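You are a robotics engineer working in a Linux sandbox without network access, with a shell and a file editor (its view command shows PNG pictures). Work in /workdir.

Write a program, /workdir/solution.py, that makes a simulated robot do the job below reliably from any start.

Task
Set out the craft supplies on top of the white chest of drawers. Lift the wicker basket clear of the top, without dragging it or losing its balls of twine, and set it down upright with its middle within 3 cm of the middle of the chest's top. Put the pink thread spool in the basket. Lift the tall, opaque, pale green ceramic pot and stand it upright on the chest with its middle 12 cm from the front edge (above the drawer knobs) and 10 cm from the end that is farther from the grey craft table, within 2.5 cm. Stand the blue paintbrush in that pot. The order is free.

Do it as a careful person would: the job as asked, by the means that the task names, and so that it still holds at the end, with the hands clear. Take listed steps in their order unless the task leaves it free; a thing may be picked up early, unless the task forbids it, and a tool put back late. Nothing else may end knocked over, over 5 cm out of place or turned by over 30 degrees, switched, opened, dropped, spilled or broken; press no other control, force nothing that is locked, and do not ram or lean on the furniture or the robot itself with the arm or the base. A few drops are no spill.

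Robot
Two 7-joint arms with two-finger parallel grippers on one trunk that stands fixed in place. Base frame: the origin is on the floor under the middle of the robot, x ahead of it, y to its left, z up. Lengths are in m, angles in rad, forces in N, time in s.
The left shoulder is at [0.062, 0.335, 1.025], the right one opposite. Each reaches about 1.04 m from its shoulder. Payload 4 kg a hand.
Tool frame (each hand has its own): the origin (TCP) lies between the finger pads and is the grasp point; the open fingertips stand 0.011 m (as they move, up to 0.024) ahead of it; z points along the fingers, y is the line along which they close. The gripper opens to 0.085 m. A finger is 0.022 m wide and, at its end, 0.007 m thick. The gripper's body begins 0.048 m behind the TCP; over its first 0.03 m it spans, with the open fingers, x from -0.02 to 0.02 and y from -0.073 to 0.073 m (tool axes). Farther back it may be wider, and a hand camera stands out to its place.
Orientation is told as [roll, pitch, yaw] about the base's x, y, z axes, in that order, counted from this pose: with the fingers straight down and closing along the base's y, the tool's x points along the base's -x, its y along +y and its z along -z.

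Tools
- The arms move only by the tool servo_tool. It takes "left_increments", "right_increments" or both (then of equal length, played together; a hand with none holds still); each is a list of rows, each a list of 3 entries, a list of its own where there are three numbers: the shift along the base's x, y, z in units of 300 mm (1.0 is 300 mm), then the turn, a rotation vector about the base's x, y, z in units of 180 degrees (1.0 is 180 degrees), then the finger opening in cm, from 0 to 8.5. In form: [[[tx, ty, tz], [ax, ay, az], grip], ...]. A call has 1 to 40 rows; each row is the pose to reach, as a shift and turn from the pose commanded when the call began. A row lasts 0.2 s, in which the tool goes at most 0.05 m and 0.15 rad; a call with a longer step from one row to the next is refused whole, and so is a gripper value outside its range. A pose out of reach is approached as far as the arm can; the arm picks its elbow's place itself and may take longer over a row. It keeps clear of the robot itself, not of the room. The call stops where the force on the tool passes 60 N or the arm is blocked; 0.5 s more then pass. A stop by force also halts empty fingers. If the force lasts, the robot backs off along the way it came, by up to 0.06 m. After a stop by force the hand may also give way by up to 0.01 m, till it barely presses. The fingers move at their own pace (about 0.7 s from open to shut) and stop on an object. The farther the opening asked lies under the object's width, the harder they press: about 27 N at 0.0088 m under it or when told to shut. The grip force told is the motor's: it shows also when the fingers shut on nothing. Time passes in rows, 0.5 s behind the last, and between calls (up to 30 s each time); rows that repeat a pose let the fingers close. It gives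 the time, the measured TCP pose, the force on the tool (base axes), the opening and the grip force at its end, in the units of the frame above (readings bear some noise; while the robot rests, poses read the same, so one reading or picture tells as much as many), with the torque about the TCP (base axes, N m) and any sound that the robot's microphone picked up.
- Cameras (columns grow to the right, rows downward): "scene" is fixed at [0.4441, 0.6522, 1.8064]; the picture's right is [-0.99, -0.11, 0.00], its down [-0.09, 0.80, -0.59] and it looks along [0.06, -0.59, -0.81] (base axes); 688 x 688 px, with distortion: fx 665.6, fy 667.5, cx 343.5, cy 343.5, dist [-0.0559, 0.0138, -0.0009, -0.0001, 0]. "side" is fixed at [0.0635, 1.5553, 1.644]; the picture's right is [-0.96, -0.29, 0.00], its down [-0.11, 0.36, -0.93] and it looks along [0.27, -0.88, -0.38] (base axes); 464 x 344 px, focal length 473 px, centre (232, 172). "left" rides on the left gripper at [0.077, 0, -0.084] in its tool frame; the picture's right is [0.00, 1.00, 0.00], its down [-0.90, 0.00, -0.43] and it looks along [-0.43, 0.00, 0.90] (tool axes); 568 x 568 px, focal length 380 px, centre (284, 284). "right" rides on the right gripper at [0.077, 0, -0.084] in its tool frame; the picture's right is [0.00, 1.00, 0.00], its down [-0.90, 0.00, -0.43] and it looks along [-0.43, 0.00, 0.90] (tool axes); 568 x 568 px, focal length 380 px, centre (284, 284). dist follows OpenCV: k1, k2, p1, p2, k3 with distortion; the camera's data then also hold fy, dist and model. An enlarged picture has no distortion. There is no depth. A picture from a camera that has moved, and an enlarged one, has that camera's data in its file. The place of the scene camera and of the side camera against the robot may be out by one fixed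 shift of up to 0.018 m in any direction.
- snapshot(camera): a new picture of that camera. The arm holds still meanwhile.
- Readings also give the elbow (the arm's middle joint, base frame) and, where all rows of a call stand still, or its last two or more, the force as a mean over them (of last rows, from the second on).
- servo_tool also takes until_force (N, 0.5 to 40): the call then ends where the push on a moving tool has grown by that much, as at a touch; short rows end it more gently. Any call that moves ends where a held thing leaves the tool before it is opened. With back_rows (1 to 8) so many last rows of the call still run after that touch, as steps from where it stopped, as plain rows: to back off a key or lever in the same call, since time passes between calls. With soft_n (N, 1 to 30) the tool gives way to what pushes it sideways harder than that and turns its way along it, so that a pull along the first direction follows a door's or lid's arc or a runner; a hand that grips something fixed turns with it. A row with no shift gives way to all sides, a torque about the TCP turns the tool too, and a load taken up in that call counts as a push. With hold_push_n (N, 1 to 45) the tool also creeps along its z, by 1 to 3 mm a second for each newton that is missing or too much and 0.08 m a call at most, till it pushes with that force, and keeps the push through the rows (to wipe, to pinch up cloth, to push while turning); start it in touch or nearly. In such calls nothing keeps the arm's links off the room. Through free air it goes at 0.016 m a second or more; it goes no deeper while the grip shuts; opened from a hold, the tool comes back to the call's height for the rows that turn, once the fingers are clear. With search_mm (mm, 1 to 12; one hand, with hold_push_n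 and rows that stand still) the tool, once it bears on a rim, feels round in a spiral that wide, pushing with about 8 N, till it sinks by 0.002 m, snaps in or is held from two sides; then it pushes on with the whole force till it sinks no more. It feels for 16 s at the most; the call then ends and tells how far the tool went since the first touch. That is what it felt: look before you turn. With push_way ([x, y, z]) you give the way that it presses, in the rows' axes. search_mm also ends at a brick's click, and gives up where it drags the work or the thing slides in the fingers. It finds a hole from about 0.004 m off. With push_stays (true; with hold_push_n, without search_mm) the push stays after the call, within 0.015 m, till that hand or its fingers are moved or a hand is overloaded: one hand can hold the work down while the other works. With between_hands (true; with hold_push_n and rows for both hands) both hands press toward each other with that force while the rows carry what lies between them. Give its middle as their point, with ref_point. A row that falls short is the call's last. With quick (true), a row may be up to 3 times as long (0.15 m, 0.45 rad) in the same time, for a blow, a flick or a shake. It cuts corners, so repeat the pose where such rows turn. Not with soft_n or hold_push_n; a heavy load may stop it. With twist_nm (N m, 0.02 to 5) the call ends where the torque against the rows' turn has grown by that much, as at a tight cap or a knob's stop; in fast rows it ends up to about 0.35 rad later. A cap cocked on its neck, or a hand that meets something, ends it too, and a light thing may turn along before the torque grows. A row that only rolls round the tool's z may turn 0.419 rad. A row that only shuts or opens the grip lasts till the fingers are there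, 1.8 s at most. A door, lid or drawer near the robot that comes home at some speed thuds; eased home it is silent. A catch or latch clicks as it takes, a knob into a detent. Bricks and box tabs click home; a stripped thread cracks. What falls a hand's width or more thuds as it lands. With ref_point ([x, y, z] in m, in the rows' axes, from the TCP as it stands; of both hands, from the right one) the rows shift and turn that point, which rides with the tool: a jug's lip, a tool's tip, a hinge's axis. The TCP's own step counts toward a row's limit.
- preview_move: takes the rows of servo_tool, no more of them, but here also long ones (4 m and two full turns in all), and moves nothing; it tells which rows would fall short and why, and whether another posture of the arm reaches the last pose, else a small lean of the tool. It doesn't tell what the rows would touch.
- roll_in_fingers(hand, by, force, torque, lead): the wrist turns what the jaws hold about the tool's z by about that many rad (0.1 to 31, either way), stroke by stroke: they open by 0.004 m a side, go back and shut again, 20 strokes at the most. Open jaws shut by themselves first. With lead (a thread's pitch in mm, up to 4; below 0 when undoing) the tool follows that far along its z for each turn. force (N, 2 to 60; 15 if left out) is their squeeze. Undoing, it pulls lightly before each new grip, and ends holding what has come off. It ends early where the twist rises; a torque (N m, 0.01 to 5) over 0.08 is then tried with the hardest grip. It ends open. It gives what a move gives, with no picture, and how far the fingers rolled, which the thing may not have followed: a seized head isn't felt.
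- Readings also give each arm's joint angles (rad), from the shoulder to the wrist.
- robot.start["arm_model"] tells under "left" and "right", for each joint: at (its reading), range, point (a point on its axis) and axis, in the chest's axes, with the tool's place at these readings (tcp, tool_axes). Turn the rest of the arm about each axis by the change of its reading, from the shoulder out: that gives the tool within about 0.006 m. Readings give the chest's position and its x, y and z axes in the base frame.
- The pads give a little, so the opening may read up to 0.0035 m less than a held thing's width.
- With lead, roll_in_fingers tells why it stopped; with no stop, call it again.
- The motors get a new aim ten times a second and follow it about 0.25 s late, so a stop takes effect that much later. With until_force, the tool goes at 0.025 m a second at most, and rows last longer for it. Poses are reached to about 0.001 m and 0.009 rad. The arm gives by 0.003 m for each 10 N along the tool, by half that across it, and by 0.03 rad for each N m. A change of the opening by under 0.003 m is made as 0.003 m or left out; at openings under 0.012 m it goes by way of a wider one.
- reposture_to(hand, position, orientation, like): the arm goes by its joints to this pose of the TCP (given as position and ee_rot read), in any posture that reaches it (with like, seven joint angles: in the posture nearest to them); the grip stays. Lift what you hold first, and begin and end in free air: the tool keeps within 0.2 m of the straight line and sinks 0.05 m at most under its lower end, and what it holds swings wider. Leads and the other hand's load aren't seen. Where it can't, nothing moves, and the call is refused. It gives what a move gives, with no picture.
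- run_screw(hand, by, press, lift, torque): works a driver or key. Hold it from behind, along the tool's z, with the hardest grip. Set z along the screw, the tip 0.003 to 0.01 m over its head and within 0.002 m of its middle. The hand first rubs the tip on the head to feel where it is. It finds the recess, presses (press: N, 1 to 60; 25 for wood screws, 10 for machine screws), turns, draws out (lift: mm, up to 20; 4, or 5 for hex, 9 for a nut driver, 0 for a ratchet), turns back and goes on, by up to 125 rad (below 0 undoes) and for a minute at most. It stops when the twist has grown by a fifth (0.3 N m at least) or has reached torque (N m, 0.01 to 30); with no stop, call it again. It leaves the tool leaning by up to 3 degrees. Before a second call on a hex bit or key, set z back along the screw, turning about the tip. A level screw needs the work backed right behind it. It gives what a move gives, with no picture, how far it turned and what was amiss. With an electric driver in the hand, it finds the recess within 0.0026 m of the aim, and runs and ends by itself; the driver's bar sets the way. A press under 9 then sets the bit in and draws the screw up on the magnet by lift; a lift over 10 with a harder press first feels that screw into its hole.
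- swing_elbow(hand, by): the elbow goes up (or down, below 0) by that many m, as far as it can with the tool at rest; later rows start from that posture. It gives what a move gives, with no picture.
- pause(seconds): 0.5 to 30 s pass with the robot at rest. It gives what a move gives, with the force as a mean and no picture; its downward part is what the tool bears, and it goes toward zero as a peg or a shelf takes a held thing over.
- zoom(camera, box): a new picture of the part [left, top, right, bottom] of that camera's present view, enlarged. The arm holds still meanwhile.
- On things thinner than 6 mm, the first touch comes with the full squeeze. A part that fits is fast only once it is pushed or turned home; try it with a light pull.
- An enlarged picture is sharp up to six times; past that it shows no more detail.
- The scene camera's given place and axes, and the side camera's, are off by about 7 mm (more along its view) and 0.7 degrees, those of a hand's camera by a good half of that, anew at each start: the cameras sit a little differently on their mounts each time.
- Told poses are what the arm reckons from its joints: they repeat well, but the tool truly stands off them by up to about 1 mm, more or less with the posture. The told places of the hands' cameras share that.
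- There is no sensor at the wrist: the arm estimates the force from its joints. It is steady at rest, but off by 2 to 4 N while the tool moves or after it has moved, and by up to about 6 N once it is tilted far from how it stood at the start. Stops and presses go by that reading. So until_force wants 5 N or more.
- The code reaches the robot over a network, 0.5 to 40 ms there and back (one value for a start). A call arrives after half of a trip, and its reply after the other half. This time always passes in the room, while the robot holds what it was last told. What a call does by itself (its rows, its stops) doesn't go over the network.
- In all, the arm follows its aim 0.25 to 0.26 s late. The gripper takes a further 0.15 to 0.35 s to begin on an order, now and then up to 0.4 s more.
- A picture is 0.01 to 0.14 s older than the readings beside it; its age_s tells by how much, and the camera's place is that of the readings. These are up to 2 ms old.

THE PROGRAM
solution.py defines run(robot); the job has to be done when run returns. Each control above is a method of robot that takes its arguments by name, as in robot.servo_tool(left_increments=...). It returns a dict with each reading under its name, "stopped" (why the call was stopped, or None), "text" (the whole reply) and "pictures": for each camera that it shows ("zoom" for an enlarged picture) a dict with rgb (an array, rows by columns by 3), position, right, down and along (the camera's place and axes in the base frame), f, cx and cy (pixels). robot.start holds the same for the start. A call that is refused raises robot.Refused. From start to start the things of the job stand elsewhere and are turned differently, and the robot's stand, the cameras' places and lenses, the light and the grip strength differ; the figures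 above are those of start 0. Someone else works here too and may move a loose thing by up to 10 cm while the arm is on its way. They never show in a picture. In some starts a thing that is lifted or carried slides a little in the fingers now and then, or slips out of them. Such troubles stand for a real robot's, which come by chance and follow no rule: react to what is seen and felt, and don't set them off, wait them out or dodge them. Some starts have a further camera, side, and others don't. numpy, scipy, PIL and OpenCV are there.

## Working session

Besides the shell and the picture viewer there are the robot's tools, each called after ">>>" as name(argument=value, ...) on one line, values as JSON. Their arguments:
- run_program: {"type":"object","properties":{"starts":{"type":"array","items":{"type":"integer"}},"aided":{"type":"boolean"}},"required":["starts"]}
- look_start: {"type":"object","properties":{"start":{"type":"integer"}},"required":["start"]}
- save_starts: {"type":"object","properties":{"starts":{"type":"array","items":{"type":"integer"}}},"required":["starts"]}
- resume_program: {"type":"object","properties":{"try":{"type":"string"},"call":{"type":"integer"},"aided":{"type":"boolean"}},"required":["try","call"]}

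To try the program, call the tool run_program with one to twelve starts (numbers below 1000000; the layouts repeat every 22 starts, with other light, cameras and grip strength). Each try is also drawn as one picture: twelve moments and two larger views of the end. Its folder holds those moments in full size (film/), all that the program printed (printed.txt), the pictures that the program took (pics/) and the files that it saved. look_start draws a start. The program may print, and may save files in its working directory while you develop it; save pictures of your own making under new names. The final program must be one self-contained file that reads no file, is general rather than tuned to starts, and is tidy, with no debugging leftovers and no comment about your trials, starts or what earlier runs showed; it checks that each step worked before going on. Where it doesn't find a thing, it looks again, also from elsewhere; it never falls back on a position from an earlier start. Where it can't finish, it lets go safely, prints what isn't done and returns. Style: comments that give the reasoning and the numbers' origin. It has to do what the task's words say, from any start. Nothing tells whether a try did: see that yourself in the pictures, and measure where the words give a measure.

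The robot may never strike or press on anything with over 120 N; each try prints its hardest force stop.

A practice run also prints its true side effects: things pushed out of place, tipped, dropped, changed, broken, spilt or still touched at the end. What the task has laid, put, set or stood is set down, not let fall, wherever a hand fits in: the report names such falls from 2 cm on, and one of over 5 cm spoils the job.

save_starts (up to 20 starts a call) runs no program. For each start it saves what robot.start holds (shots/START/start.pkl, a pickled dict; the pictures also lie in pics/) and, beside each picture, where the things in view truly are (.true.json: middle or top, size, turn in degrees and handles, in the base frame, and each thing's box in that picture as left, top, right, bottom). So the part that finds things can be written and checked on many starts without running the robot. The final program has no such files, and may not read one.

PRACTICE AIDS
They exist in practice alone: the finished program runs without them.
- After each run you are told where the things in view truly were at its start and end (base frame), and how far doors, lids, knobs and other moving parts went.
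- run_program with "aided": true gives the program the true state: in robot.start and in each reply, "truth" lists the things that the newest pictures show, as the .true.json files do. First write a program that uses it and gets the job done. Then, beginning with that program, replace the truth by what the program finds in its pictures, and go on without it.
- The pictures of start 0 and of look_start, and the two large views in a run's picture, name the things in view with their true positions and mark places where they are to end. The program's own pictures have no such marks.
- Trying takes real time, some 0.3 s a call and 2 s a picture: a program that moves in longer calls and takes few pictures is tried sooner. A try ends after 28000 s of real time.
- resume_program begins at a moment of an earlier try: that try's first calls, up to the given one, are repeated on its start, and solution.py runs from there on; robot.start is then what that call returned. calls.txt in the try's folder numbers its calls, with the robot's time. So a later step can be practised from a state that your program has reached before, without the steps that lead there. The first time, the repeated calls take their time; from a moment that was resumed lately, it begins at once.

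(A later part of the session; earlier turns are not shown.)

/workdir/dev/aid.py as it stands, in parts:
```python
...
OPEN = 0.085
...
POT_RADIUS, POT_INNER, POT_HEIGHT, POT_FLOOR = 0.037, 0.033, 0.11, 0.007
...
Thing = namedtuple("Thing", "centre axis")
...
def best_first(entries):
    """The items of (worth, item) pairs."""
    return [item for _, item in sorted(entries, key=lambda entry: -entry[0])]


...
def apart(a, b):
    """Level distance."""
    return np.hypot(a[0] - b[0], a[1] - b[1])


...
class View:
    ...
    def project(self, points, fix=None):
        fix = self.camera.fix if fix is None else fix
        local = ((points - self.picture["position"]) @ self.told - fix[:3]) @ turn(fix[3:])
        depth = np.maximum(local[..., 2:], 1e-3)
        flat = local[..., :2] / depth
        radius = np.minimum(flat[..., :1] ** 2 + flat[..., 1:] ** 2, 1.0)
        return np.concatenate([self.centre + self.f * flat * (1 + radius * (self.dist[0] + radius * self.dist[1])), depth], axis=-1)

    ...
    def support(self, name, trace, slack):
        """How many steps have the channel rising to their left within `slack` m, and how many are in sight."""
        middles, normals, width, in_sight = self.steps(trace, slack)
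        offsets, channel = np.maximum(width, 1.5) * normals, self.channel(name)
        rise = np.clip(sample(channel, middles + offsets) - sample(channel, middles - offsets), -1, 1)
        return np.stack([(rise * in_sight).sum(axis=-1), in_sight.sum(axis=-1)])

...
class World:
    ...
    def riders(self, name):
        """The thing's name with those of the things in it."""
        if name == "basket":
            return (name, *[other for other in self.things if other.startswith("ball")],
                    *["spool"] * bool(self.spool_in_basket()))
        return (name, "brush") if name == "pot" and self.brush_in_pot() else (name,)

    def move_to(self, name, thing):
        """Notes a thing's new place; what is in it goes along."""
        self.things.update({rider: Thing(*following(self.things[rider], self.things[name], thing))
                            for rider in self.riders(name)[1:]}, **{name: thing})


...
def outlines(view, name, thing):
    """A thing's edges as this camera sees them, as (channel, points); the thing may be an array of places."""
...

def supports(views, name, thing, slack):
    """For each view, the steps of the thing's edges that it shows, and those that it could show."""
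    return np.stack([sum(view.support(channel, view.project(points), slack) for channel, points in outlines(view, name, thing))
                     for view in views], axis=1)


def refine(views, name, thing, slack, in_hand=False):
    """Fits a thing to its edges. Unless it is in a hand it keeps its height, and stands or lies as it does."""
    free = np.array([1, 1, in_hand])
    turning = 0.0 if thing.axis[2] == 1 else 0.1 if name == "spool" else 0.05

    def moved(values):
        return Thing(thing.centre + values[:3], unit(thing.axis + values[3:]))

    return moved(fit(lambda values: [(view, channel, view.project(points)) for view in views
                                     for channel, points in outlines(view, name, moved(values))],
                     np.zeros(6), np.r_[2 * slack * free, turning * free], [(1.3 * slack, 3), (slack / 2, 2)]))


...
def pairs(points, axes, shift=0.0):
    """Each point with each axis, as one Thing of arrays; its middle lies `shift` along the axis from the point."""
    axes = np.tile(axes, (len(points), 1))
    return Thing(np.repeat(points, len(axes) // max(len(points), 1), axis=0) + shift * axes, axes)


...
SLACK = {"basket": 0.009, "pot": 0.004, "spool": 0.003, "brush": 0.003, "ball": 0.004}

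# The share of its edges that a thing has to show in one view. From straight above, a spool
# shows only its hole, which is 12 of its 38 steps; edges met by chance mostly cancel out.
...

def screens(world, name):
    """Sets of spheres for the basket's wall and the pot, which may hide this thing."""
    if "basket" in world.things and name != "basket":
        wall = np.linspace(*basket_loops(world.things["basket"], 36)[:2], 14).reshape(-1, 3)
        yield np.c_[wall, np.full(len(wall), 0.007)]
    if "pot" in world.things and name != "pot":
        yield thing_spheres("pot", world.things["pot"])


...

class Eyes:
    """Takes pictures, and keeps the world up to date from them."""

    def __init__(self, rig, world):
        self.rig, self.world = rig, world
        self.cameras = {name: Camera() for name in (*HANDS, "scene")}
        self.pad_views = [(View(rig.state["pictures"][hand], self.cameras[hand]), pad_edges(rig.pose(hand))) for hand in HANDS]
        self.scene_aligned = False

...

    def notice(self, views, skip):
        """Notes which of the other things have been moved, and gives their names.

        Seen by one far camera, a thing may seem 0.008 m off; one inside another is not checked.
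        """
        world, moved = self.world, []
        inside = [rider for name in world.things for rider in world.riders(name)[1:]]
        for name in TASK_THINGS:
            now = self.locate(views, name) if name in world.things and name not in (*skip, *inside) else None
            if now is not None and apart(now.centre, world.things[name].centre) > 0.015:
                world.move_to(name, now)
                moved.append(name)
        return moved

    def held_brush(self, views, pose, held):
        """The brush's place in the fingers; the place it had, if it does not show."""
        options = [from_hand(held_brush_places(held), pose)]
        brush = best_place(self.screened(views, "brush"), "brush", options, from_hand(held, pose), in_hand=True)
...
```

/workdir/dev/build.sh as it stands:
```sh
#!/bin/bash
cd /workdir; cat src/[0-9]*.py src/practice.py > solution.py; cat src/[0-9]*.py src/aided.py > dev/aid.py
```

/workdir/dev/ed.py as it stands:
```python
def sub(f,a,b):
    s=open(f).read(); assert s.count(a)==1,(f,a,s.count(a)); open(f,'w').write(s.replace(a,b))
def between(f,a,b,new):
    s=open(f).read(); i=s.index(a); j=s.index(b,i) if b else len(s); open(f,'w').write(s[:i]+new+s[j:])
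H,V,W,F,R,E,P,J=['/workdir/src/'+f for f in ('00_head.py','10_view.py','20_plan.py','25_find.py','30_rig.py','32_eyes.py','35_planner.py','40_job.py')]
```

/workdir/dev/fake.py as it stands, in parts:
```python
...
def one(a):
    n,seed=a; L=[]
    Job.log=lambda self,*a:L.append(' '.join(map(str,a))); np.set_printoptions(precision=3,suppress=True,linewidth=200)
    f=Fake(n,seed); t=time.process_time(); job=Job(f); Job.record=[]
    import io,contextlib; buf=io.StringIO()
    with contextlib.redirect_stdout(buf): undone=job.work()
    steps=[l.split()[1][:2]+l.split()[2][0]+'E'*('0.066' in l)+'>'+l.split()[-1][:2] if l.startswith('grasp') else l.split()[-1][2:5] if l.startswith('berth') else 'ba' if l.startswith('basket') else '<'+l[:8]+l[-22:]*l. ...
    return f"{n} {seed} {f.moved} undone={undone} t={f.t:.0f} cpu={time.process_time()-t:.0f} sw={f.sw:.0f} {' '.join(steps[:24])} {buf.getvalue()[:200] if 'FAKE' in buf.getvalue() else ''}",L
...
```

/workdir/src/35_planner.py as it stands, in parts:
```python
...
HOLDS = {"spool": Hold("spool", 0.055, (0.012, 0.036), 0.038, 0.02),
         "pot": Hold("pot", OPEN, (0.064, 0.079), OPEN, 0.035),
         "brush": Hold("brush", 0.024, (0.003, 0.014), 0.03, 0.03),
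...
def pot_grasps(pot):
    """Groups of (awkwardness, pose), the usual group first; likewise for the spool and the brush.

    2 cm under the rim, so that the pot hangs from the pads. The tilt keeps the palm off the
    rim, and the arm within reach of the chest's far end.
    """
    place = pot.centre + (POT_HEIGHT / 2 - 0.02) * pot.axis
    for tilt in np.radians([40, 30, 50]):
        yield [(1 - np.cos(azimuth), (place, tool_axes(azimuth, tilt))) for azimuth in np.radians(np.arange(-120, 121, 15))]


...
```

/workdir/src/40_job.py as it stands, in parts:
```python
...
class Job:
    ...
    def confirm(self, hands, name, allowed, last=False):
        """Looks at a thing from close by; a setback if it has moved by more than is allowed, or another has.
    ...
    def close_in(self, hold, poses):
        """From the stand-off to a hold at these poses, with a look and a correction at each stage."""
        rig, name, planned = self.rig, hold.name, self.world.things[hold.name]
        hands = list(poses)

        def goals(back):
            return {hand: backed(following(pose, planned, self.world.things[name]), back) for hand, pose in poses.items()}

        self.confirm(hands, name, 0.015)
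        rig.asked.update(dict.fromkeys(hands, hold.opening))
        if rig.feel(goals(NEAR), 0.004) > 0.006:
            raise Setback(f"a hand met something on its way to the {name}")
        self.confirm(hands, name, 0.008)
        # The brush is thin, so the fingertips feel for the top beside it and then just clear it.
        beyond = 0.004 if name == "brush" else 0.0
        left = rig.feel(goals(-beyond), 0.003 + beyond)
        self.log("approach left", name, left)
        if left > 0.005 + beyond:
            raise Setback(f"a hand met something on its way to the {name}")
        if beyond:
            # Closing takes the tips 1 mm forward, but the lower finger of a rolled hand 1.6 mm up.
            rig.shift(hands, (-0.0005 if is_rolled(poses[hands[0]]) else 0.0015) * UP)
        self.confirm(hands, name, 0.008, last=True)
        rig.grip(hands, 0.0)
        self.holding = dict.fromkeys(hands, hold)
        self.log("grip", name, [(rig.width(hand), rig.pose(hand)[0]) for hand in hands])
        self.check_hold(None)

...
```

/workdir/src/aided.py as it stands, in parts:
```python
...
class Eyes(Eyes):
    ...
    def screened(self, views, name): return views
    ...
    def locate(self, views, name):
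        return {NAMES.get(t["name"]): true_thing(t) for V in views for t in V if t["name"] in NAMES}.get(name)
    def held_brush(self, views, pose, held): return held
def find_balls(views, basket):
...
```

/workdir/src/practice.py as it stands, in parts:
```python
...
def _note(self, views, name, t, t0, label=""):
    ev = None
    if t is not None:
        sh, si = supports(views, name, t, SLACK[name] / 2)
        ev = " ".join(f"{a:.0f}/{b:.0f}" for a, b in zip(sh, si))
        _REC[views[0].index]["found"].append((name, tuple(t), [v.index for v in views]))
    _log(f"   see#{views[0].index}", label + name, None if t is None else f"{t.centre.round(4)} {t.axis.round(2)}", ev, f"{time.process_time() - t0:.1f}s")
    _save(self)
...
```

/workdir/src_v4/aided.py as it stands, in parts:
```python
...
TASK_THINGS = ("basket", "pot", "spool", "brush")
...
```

View /workdir/dev/a.jpg

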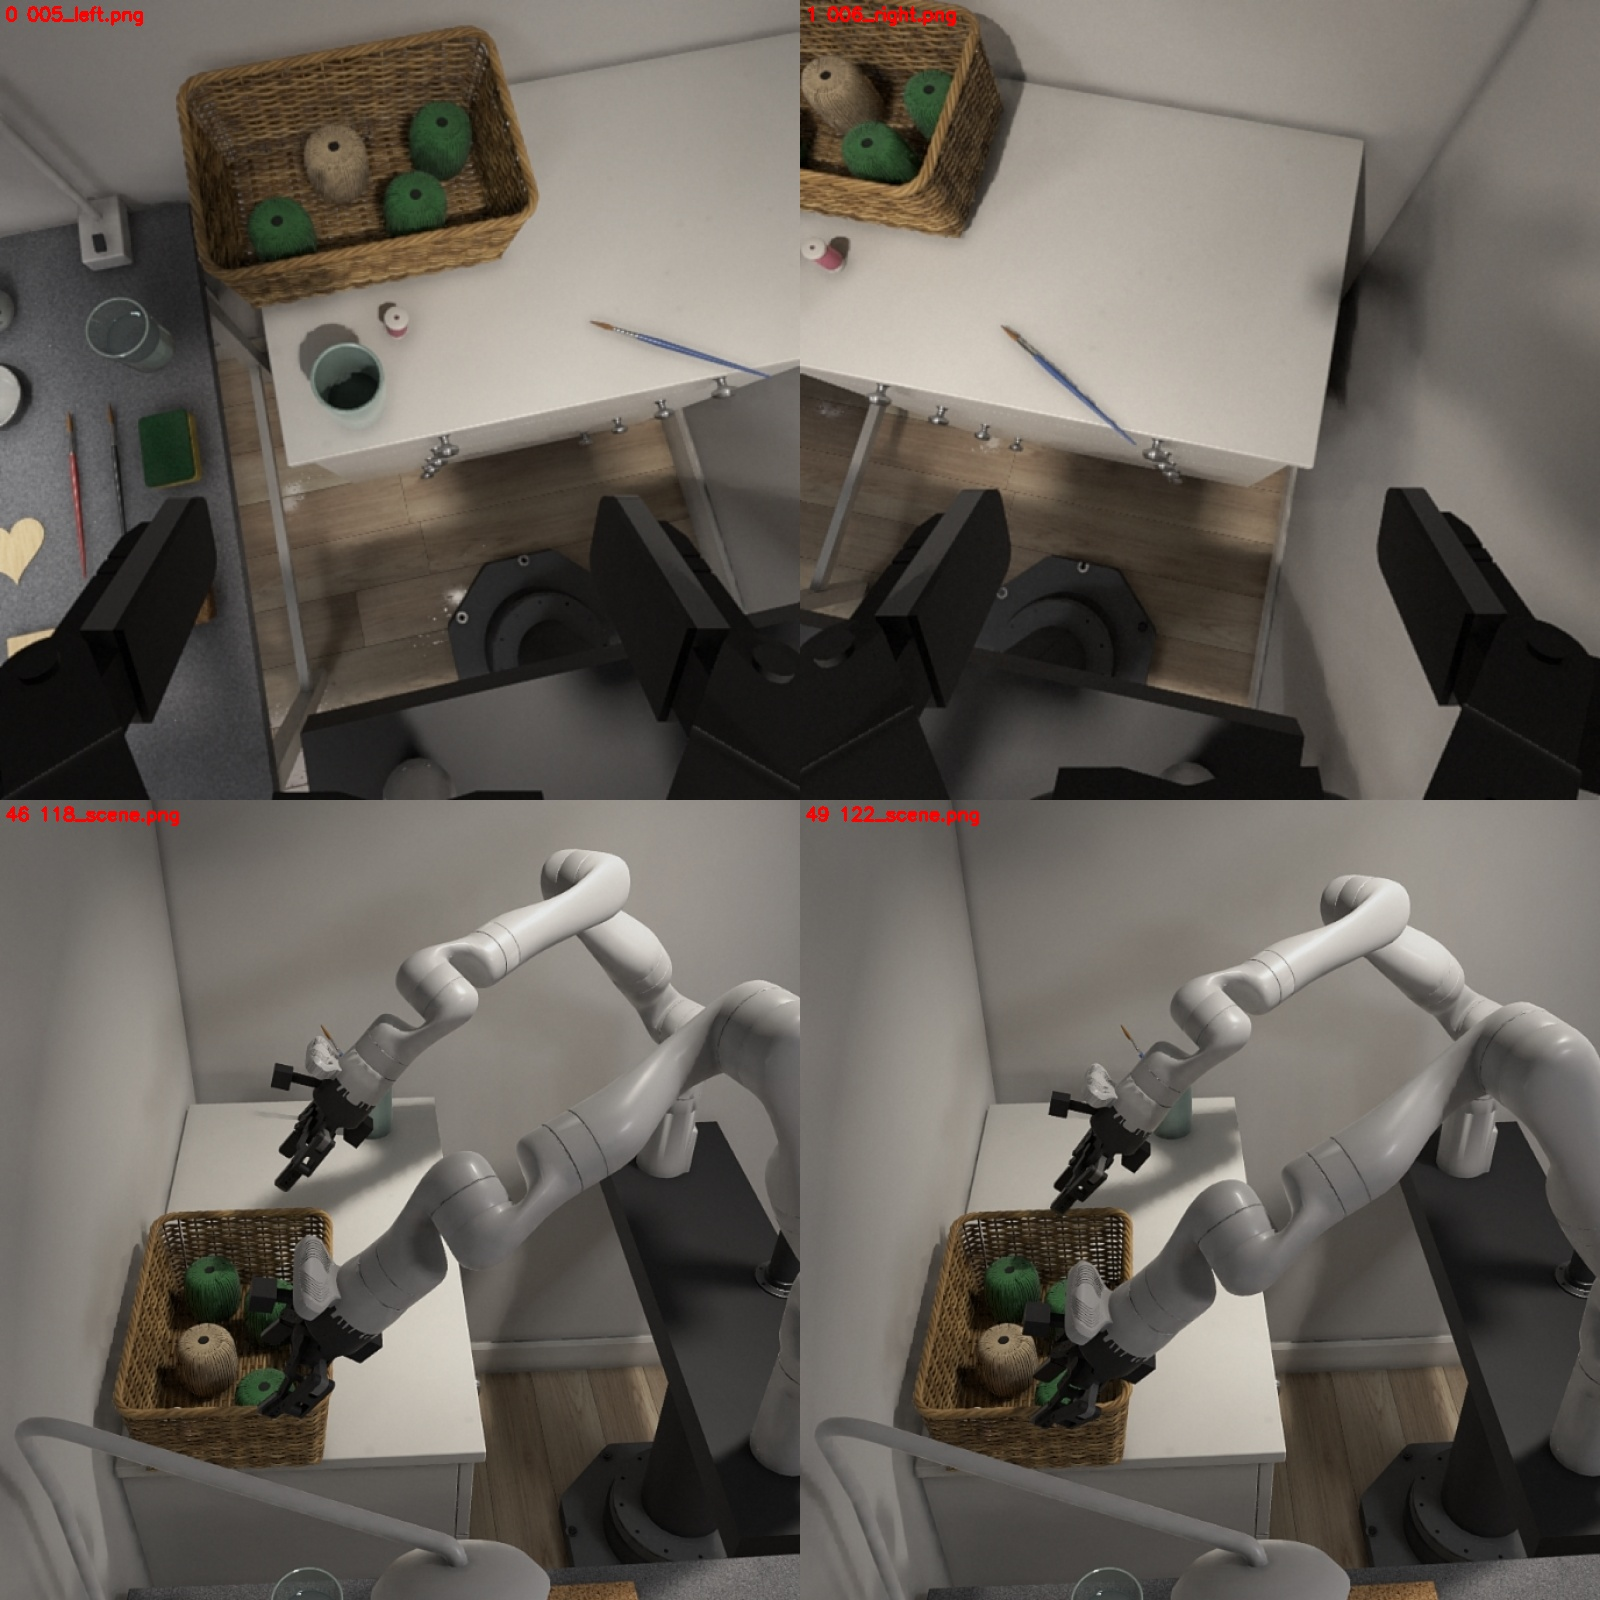

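```bash
cd /workdir; python - <<'X'
import sys; sys.path.insert(0,'dev')
from ed import *
between(F,'def supports(','def refine(','''def supports(views, name, thing, slack):
    """For each view, the share of the thing's edges that it shows, and the share that is in its sight."""
    shares = []
    for view in views:
        edges = outlines(view, name, thing)
        shares.append(sum(view.support(channel, view.project(points), slack) for channel, points in edges)
                      / sum(points.shape[-2] - 1 for _, points in edges))
    return np.stack(shares, axis=1)


''')
between(F,'# The share of its edges','def screens(','''# The share of its edges that a thing has to show, all views added up. From straight above, a
# spool shows only its hole, which is 12 of its 38 steps; edges met by chance mostly cancel out.
CONVINCING = 0.27


def best_place(views, name, options, known=None, in_hand=False):
    """The place, of those in the options, at which the views show a thing best; None if none convinces.

    A known place needs only half as much, and counts a fifth more: a partly hidden thing fits
    in many places equally well.
    """
    options = [(option, CONVINCING, 1.0) for option in options if len(option.centre)]
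    if known is not None:
        options.append((pairs(known.centre[None], known.axis), CONVINCING / 2, 1.2))
    found = []
    for option, needed, weight in options:
        best = supports(views, name, option, SLACK[name])[0].sum(axis=0).argmax()
        thing = refine(views, name, Thing(option.centre[best], option.axis[best]), SLACK[name], in_hand)
        shown = supports(views, name, thing, SLACK[name] / 2)[0].sum()
        if shown > needed:
            found.append((weight * shown, thing))
    return best_first(found)[0] if found else None


''')
between(E,'    def notice(','    def held_brush','''    def notice(self, views, skip):
        """Notes which of the other things have been moved, and gives their names.

        A thing is judged only where most of its known place is in sight, and not inside another:
        with its rim hidden, a pot's foot looks like the rim of a nearer one.
        """
        world, moved = self.world, []
        inside = [rider for name in world.things for rider in world.riders(name)[1:]]
        for name in [name for name in TASK_THINGS if name in world.things and name not in (*skip, *inside)]:
            if supports(self.screened(views, name), name, world.things[name], 0.0)[1].sum() > 0.7:
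                now = self.locate(views, name)
                if now is not None and apart(now.centre, world.things[name].centre) > MOVED:
                    world.move_to(name, now)
                    moved.append(name)
        return moved

''')
sub(E,'''class Eyes:''','''MOVED = 0.02        # from afar, a thing may seem 0.008 m off to either side


class Eyes:''')
sub(J,'self.confirm(hands, name, 0.015)','self.confirm(hands, name, MOVED)')
sub(P,'(0.064, 0.079), OPEN, 0.035)','(0.064, 0.079), OPEN, 0.04)')
between(P,'    2 cm under the rim','    for tilt in np.radians([40, 30, 50])','''    Just under the rim, so that the pot hangs from the pads. These reach 0.017 m further down,
    which is less than the lift: a pot that slips leaves the fingers, and is not dragged along.
    The tilt keeps the palm off the rim, and the arm within reach of the chest's far end.
    """
    place = pot.centre + (POT_HEIGHT / 2 - 0.012) * pot.axis
''')
s=open('src/practice.py').read().replace('f"{a:.0f}/{b:.0f}"','f"{a:.2f}/{b:.2f}"'); open('src/practice.py','w').write(s)
s=open('src/aided.py').read()+'''def supports(views, name, thing, slack): return np.ones((2, 1))
'''; open('src/aided.py','w').write(s)
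X
dev/build.sh; python dev/fake.py "range(22)" "[0]" > dev/f1.txt; grep -c "undone=\[\]" dev/f1.txt; grep "SETB\|NOWAY" dev/f1.txt | cut -c1-200; grep -l "early by 0.03" runs/014*/log.txt
```

```text
22
runs/014_start33/log.txt
```

```bash
cd /workdir; ls; ls src dev; wc -l src/*.py solution.py; cat dev/build.sh
```

```text
dev
pics
runs
shots
solution.py
src
src_v1
src_v2
src_v3
src_v4
start0
dev:
a.jpg
aid.py
aided.sh
an.py
an2.py
an3.py
b.jpg
berth.py
build.sh
cal.py
cal2.py
ce.py
data.py
ds.py
ed.py
exp_hold.py
exp_mess.py
f1.txt
fake.py
fake1.out
g.py
kin_test.py
m_left_0.jpg
m_left_12.jpg
m_right_0.jpg
m_right_12.jpg
m_scene_0.jpg
m_scene_12.jpg
meas.py
mm.py
mont.py
o.txt
pc.py
pf.log
pf.py
pg.py
rows.pkl
rows2.pkl
rows3.pkl
rows4.pkl
sol.py
sv.py
t1.py
t2.py
t3.py
t4.py
t5.py
t6.py
t7.py
t8.py
t9.py
tr.py
vm.py

src:
00_head.py
10_view.py
20_plan.py
25_find.py
30_rig.py
32_eyes.py
35_planner.py
40_job.py
50_run.py
aided.py
practice.py
probe1.py
   162 src/00_head.py
   215 src/10_view.py
   193 src/20_plan.py
   192 src/25_find.py
    84 src/30_rig.py
    79 src/32_eyes.py
   397 src/35_planner.py
   332 src/40_job.py
     6 src/50_run.py
    26 src/aided.py
    54 src/practice.py
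    48 src/probe1.py
  1714 solution.py
  3502 total
#!/bin/bash
cd /workdir; cat src/[0-9]*.py src/practice.py > solution.py; cat src/[0-9]*.py src/aided.py > dev/aid.py
```

```bash
cd /workdir; cat src/40_job.py
```

```text
# ---------------------------------------------------------------- the job

NEAR = 0.055        # this far back along the fingers, the fingertips are still above the pot's rim
WITHIN = 0.012      # a place counts as met well inside the task's 2.5 and 3 cm
TRIES = 6           # of one step, so that a step that keeps failing does not hold up the rest
ROUNDS = 30         # four steps and room for setbacks


def camera_pose(place, azimuth, tilt):
    """Tool pose with the hand camera at this place; it looks 25 degrees steeper than the fingers."""
    axes = tool_axes(azimuth, tilt)
    return place - axes @ CAMERA, axes


# In front of each shoulder, high enough for the other arm to work under it and for the camera
# to take in all that the arms can reach.
PARK = {hand: camera_pose(np.array([0.41, side * 0.28, 1.49]), -side * 0.2, 0.65) for hand, side in zip(HANDS, (1, -1))}

ELBOW_UP = np.array([0.0, -0.2, 0.0, 1.2, 0.0, 1.55, 0.0])      # about the joints there, with no roll

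# More places to look from, in the chest's axes: hand, the camera's place, azimuth and tilt.
OVER_POT = ("left", [-0.05, 0.0, 0.40], -1.3, 1.05)
LOOKOUTS = [("left", [-0.10, 0.22, 0.45], 0.0, 0.65), ("right", [-0.10, -0.20, 0.45], 0.0, 0.65), OVER_POT,
            ("right", [-0.12, -0.05, 0.45], 0.9, 0.9), ("left", [-0.25, 0.05, 0.42], 0.0, 0.7)]


class Job:
    def __init__(self, robot):
        self.rig, self.world = Rig(robot), World()
        self.plan, self.eyes = Planner(self.rig, self.world), Eyes(self.rig, self.world)
        self.postures = {hand: self.rig.arms[hand].follow(ELBOW_UP, PARK[hand])[0] for hand in HANDS}
        self.holding = {}       # hand: its hold on what it has shut on
        self.tries = Counter()

    # ------------------------------------------------------------ moving a hand

    def run_path(self, hand, path):
        """Follows a path; a hand that does not get through goes back the way it came."""
        rig = self.rig
        path = [rig.pose(hand), *path]
        stopped = rig.play({hand: path[1:]})
        self.check_hold(None)
        misses = [np.linalg.norm(rig.pose(hand)[0] - place) + 0.2 * np.linalg.norm(turn_between(rig.pose(hand)[1], axes))
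                  for place, axes in path]
        if stopped or misses[-1] > 0.02:
            rig.play({hand: chain([rig.pose(hand), *path[max(np.argmin(misses) - 1, 0)::-1]], step=0.04)})
            raise Setback(f"the {hand} hand did not get through ({stopped})")

    def travel(self, hand, *goals):
        """Goes to the first goal with a free route, the way that winds the arm's roll joints least."""
        rig = self.rig
        for goal in goals:
            routes = list(self.plan.routes(hand, rig.joints(hand), rig.pose(hand), goal, hand_spheres(OPEN)))
            if routes:
                rig.asked[hand] = OPEN
                return self.run_path(hand, min(routes, key=lambda route: np.abs(route[1][::2]).sum())[0])
        raise NoWay(f"no free way for the {hand} hand")

    def park(self, hand):
        """Brings an arm to its parked posture, from which all plans begin.

        The last part goes by the joints, else the elbow would drift a little more each time.
        On that part the tool may sink 0.05 m, so it begins that much above the standing brush.
        """
        rig, (place, axes), goal = self.rig, self.rig.pose(hand), PARK[hand]
        if place[2] < TOP + 0.28:
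            rise, spin = TOP + 0.30 - place[2], split_axes(axes)[2]
            places = place + (goal[0] - place) * rise / (goal[0][2] - place[2]), place + rise * UP
            leans = axes, join_axes([*split_axes(goal[1])[:2], spin]), tool_axes(spin, 0.0)
            with contextlib.suppress(NoWay):
                self.travel(hand, *itertools.product(places, leans))
        if not self.swing_home(hand):
            self.travel(hand, goal)
            self.swing_home(hand)

    def swing_home(self, hand):
        """Tells whether the arm got there. A wide swing is refused as a whole, so it then goes in five parts."""
        rig, goal = self.rig, self.postures[hand]
        if np.abs(rig.joints(hand) - goal).max() < 0.1:
            return True
        postures = self.plan.swing(hand, goal)
        return postures is not None and all(
            rig.reposture(hand, end) or all(rig.reposture(hand, part) for part in np.linspace(start, end, 6)[1:])
            for start, end in zip(postures, postures[1:]))

    def go_to_look(self, hand, place, azimuth, tilt):
        chest = self.world.chest
        self.travel(hand, camera_pose(to_base(chest, place), bearing(chest.axis) + azimuth, tilt))

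    # ------------------------------------------------------------ looking

    def find_chest(self):
        """Looks for the chest from the parked hands, and if need be also with them turned and raised."""
        views = []
        for swing in ([0.0, 0.0, 0.0], [0.0, 0.0, 0.35], [0.0, 0.0, -0.35], [0.0, -0.25, 0.0]):
            if self.world.chest is None:
                for hand, (place, axes) in PARK.items():
                    self.travel(hand, (place, turn(swing) @ axes))
                views += self.eyes.views(HANDS)
                self.eyes.find_chest(views)

    def survey(self):
        """Finds everything anew: from the parked hands, and from elsewhere what they don't see."""
        for hand in HANDS:
            self.park(hand)
        self.world.things.clear()
        self.eyes.find_missing(self.eyes.views(HANDS))
        for hand, *lookout in LOOKOUTS:
            if not self.world.things.keys() >= set(TASK_THINGS):
                with contextlib.suppress(NoWay):
                    self.go_to_look(hand, *lookout)
                    self.eyes.find_missing(self.eyes.views([hand]))
                self.park(hand)

    def confirm(self, hands, name, allowed, last=False):
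        """Looks at a thing from close by; a setback if it has moved by more than is allowed, or another has.

        At the last look the fingers are round it and may hide it, and they should shut without delay.
        """
        views, before = self.eyes.views(hands), self.world.things[name]
        now = self.eyes.locate(views, name)
        if now is None and not last:
            raise Setback(f"the {name} is not where it was")
        if now is not None:
            self.world.move_to(name, now)
            if np.linalg.norm(now.centre - before.centre) > allowed or abs(now.axis @ before.axis) < 0.985:
                raise Setback(f"the {name} has been moved")
        moved = [] if last else self.eyes.notice(views, [name])
        if moved:
            raise Setback(f"the {moved[0]} has been moved")

    # ------------------------------------------------------------ taking and setting down

    def close_in(self, hold, poses):
        """From the stand-off to a hold at these poses, with a look and a correction at each stage."""
        rig, name, planned = self.rig, hold.name, self.world.things[hold.name]
        hands = list(poses)

        def goals(back):
            return {hand: backed(following(pose, planned, self.world.things[name]), back) for hand, pose in poses.items()}

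        self.confirm(hands, name, MOVED)
        rig.asked.update(dict.fromkeys(hands, hold.opening))
        if rig.feel(goals(NEAR), 0.004) > 0.006:
            raise Setback(f"a hand met something on its way to the {name}")
        self.confirm(hands, name, 0.008)
        # The brush is thin, so the fingertips feel for the top beside it and then just clear it.
        beyond = 0.004 if name == "brush" else 0.0
        left = rig.feel(goals(-beyond), 0.003 + beyond)
        self.log("approach left", name, left)
        if left > 0.005 + beyond:
            raise Setback(f"a hand met something on its way to the {name}")
        if beyond:
            # Closing takes the tips 1 mm forward, but the lower finger of a rolled hand 1.6 mm up.
            rig.shift(hands, (-0.0005 if is_rolled(poses[hands[0]]) else 0.0015) * UP)
        self.confirm(hands, name, 0.008, last=True)
        rig.grip(hands, 0.0)
        self.holding = dict.fromkeys(hands, hold)
        self.log("grip", name, [(rig.width(hand), rig.pose(hand)[0]) for hand in hands])
        self.check_hold(None)

    def check_hold(self, stopped):
        for hand, hold in self.holding.items():
            if not hold.widths[0] < self.rig.width(hand) < hold.widths[1]:
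                raise Setback(f"the {hand} hand has no hold on the {hold.name}")
        if stopped:
            raise Setback(f"the carry was stopped ({stopped})")

    def set_down(self, poses):
        """Lowers what is held till it bears, up to 12 mm past where it should, and lets go.

        It may have slid down in the fingers by as much as it was lifted; if it bears earlier
        than that, it has met something, and the hands keep it.
        """
        rig, hold = self.rig, next(iter(self.holding.values()))
        left = rig.feel({hand: shifted(pose, -0.012 * UP) for hand, pose in poses.items()}, 0.02)
        self.log("set down early by", left - 0.012, [(rig.state[hand + "_wrist_force"], rig.width(hand)) for hand in poses])
        self.check_hold(None)
        if left > hold.lift + 0.018:
            return False
        rig.shift(poses, 0.001 * UP)
        rig.grip(poses, hold.release)
        self.holding = {}
        return True

    def move(self, name, berths, hands=HANDS):
        """Takes the spool, the pot or the brush to one of the berths, else to a free place."""
        rig = self.rig
        (hand, pose, hold), path = self.plan.way_to_grasp(name, berths, hands)
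        self.log("grasp", name, hand, np.degrees(split_axes(pose[1])), hold.opening, berths.__name__)
        self.run_path(hand, path)
        self.close_in(hold, {hand: pose})
        cargo = self.plan.cargo(name, rig.pose(hand))
        self.check_hold(rig.shift([hand], hold.lift * UP))
        if not self.deliver(hand, cargo, berths):
            self.park(other(hand))
            self.deliver(hand, cargo, self.plan.spare_berths)
            raise Setback(f"the {name} could not be put in its place")

    def deliver(self, hand, cargo, berths):
        """Carries the cargo over a berth, looks, corrects, and sets it down; tells whether it did."""
        rig, name = self.rig, next(iter(cargo))
        for looks in range(4):
            way = self.plan.way_to_berth(hand, rig.joints(hand), rig.pose(hand), cargo, berths)
            if way is None:
                return False
            path, berth = way
            self.log("berth", name, to_local(self.world.chest, berth.pose[0]), np.degrees(split_axes(berth.pose[1])), np.degrees(split_axes(berth.above[1])), len(path),
                     self.plan.room(hand, chain(berth), self.holding[hand].release, tuple(cargo)))
            settled = looks and np.linalg.norm(berth.above[0] - rig.pose(hand)[0]) < 0.03
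            self.run_path(hand, path)
            if not settled:
                self.look_ahead(hand, cargo, berths)
            elif self.set_down({hand: berth.pose}):
                self.world.things.update({rider: from_hand(held, berth.pose) for rider, held in cargo.items()})
                self.run_path(hand, line(rig.pose(hand), berth.away, step=0.015))
                return True
            else:
                self.run_path(hand, line(rig.pose(hand), berth.above, step=0.015))
                self.look_ahead(hand, cargo, berths)
        return False

    def look_ahead(self, hand, cargo, berths):
        """Looks whether anything has been moved; before the brush goes into the pot, also how it is held."""
        pose, into_pot = self.rig.pose(hand), berths == self.plan.pot_berths
        self.world.things.update({rider: from_hand(held, pose) for rider, held in cargo.items()})
        if into_pot:
            self.go_to_look(*OVER_POT)
        views = self.eyes.views(HANDS if into_pot else [hand])
        self.eyes.notice(views, cargo)
        if into_pot:
            cargo["brush"] = self.eyes.held_brush(views, pose, cargo["brush"])

    def move_basket(self):
        rig, world = self.rig, self.world
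        poses, lift = self.plan.way_for_basket()
        self.log("basket", np.degrees(split_axes(poses["left"][1])), lift)
        for hand, pose in poses.items():
            self.travel(hand, backed(pose, STAND_OFF))
        self.close_in(HOLDS["basket"], poses)
        self.check_hold(rig.shift(HANDS, lift * UP))
        stations = basket_stations(world.things["basket"], world.chest)
        self.check_hold(rig.play({hand: riding(rig.pose(hand), stations) for hand in HANDS}))
        if not self.set_down({hand: shifted(rig.pose(hand), -lift * UP) for hand in HANDS}):
            raise Setback("the basket came down on something")
        for name in world.riders("basket"):
            del world.things[name]
        world.things["basket"] = world.chest
        rig.play({hand: line(rig.pose(hand), backed(rig.pose(hand), STAND_OFF), step=0.015) for hand in HANDS})

    def let_go(self):
        """Lowers whatever the hands still hold till it bears, opens them and draws them back."""
        rig = self.rig
        loaded = [hand for hand in self.holding if rig.width(hand) > 0.003]
        if loaded:
            drop = min(rig.pose(hand)[0][2] for hand in loaded) - TOP
            rig.feel({hand: shifted(rig.pose(hand), -drop * UP) for hand in loaded}, drop)
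        for hand, hold in self.holding.items():
            rig.grip([hand], hold.release)
        self.holding = {}
        for hand in HANDS:
            if rig.pose(hand)[0][2] < TOP + 0.2:
                rig.feel({hand: backed(rig.pose(hand), STAND_OFF)}, 0.01)

    # ------------------------------------------------------------ what to do next

    def undone(self):
        """The things that the last survey did not show in their places."""
        world, things = self.world, self.world.things
        done = {"spool": world.spool_in_basket(), "brush": world.brush_in_pot(),
                "pot": "pot" in things and standing(things["pot"])
                and apart(things["pot"].centre, world.pot_goal().centre) < WITHIN,
                "basket": "basket" in things and apart(things["basket"].centre, world.chest.centre) < WITHIN}
        return [name for name in ("spool", "pot", "brush", "basket") if not done[name]]

    def steps(self, undone):
        """What may be done now, as (name, berths, hands), best first: the small things clear the basket's way."""
        plan, things = self.plan, self.world.things
        todo = [name for name in undone if name in things]
        if "spool" in todo and "basket" in things:
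            yield "spool", plan.basket_berths, HANDS
        if "pot" in todo and ("brush" not in todo or plan.brush_can_follow()):
            yield "pot", plan.goal_berths, HANDS
        if "brush" in todo and "pot" not in undone:
            yield "brush", plan.pot_berths, ("right",)
        if "brush" in todo:
            yield "brush", plan.spare_berths, ("right", "left")
        if "pot" in todo:
            yield "pot", plan.goal_berths, HANDS
        if "basket" in todo:
            yield "basket", None, HANDS
        if "spool" in todo:
            yield "spool", plan.spare_berths, HANDS
        if "pot" in things and any(name in todo and thing_distance(things["pot"].centre, name, things[name]) < 0.14
                                   for name in ("spool", "brush")):
            yield "pot", plan.spare_berths, HANDS

    def do_next(self, undone):
        """Does the first step for which there is a way; tells whether there was one."""
        for step in self.steps(undone):
            if self.tries[step] < TRIES:
                self.tries[step] += 1
                try:
                    self.move_basket() if step[0] == "basket" else self.move(*step)
                    return True
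                except NoWay as reason:
                    self.log("NOWAY", reason)
                    if self.holding:
                        raise
                    self.tries[step] -= 1
        return False

    def work(self):
        """Looks, does one step, and looks again, till all is in place; gives what is not."""
        undone = list(TASK_THINGS)
        for _ in range(ROUNDS):
            try:
                if self.world.chest is None:
                    self.find_chest()
                if self.world.chest is None:
                    break
                self.survey()
                undone = self.undone()
                if not self.do_next(undone):
                    break
            except (Setback, self.rig.robot.Refused) as setback:
                self.log("SETBACK", setback, self.rig.state.get("stopped"), self.rig.joints("left"), self.rig.joints("right"))
                print(f"Setback: {setback}.")
                self.let_go()
        return undone
```

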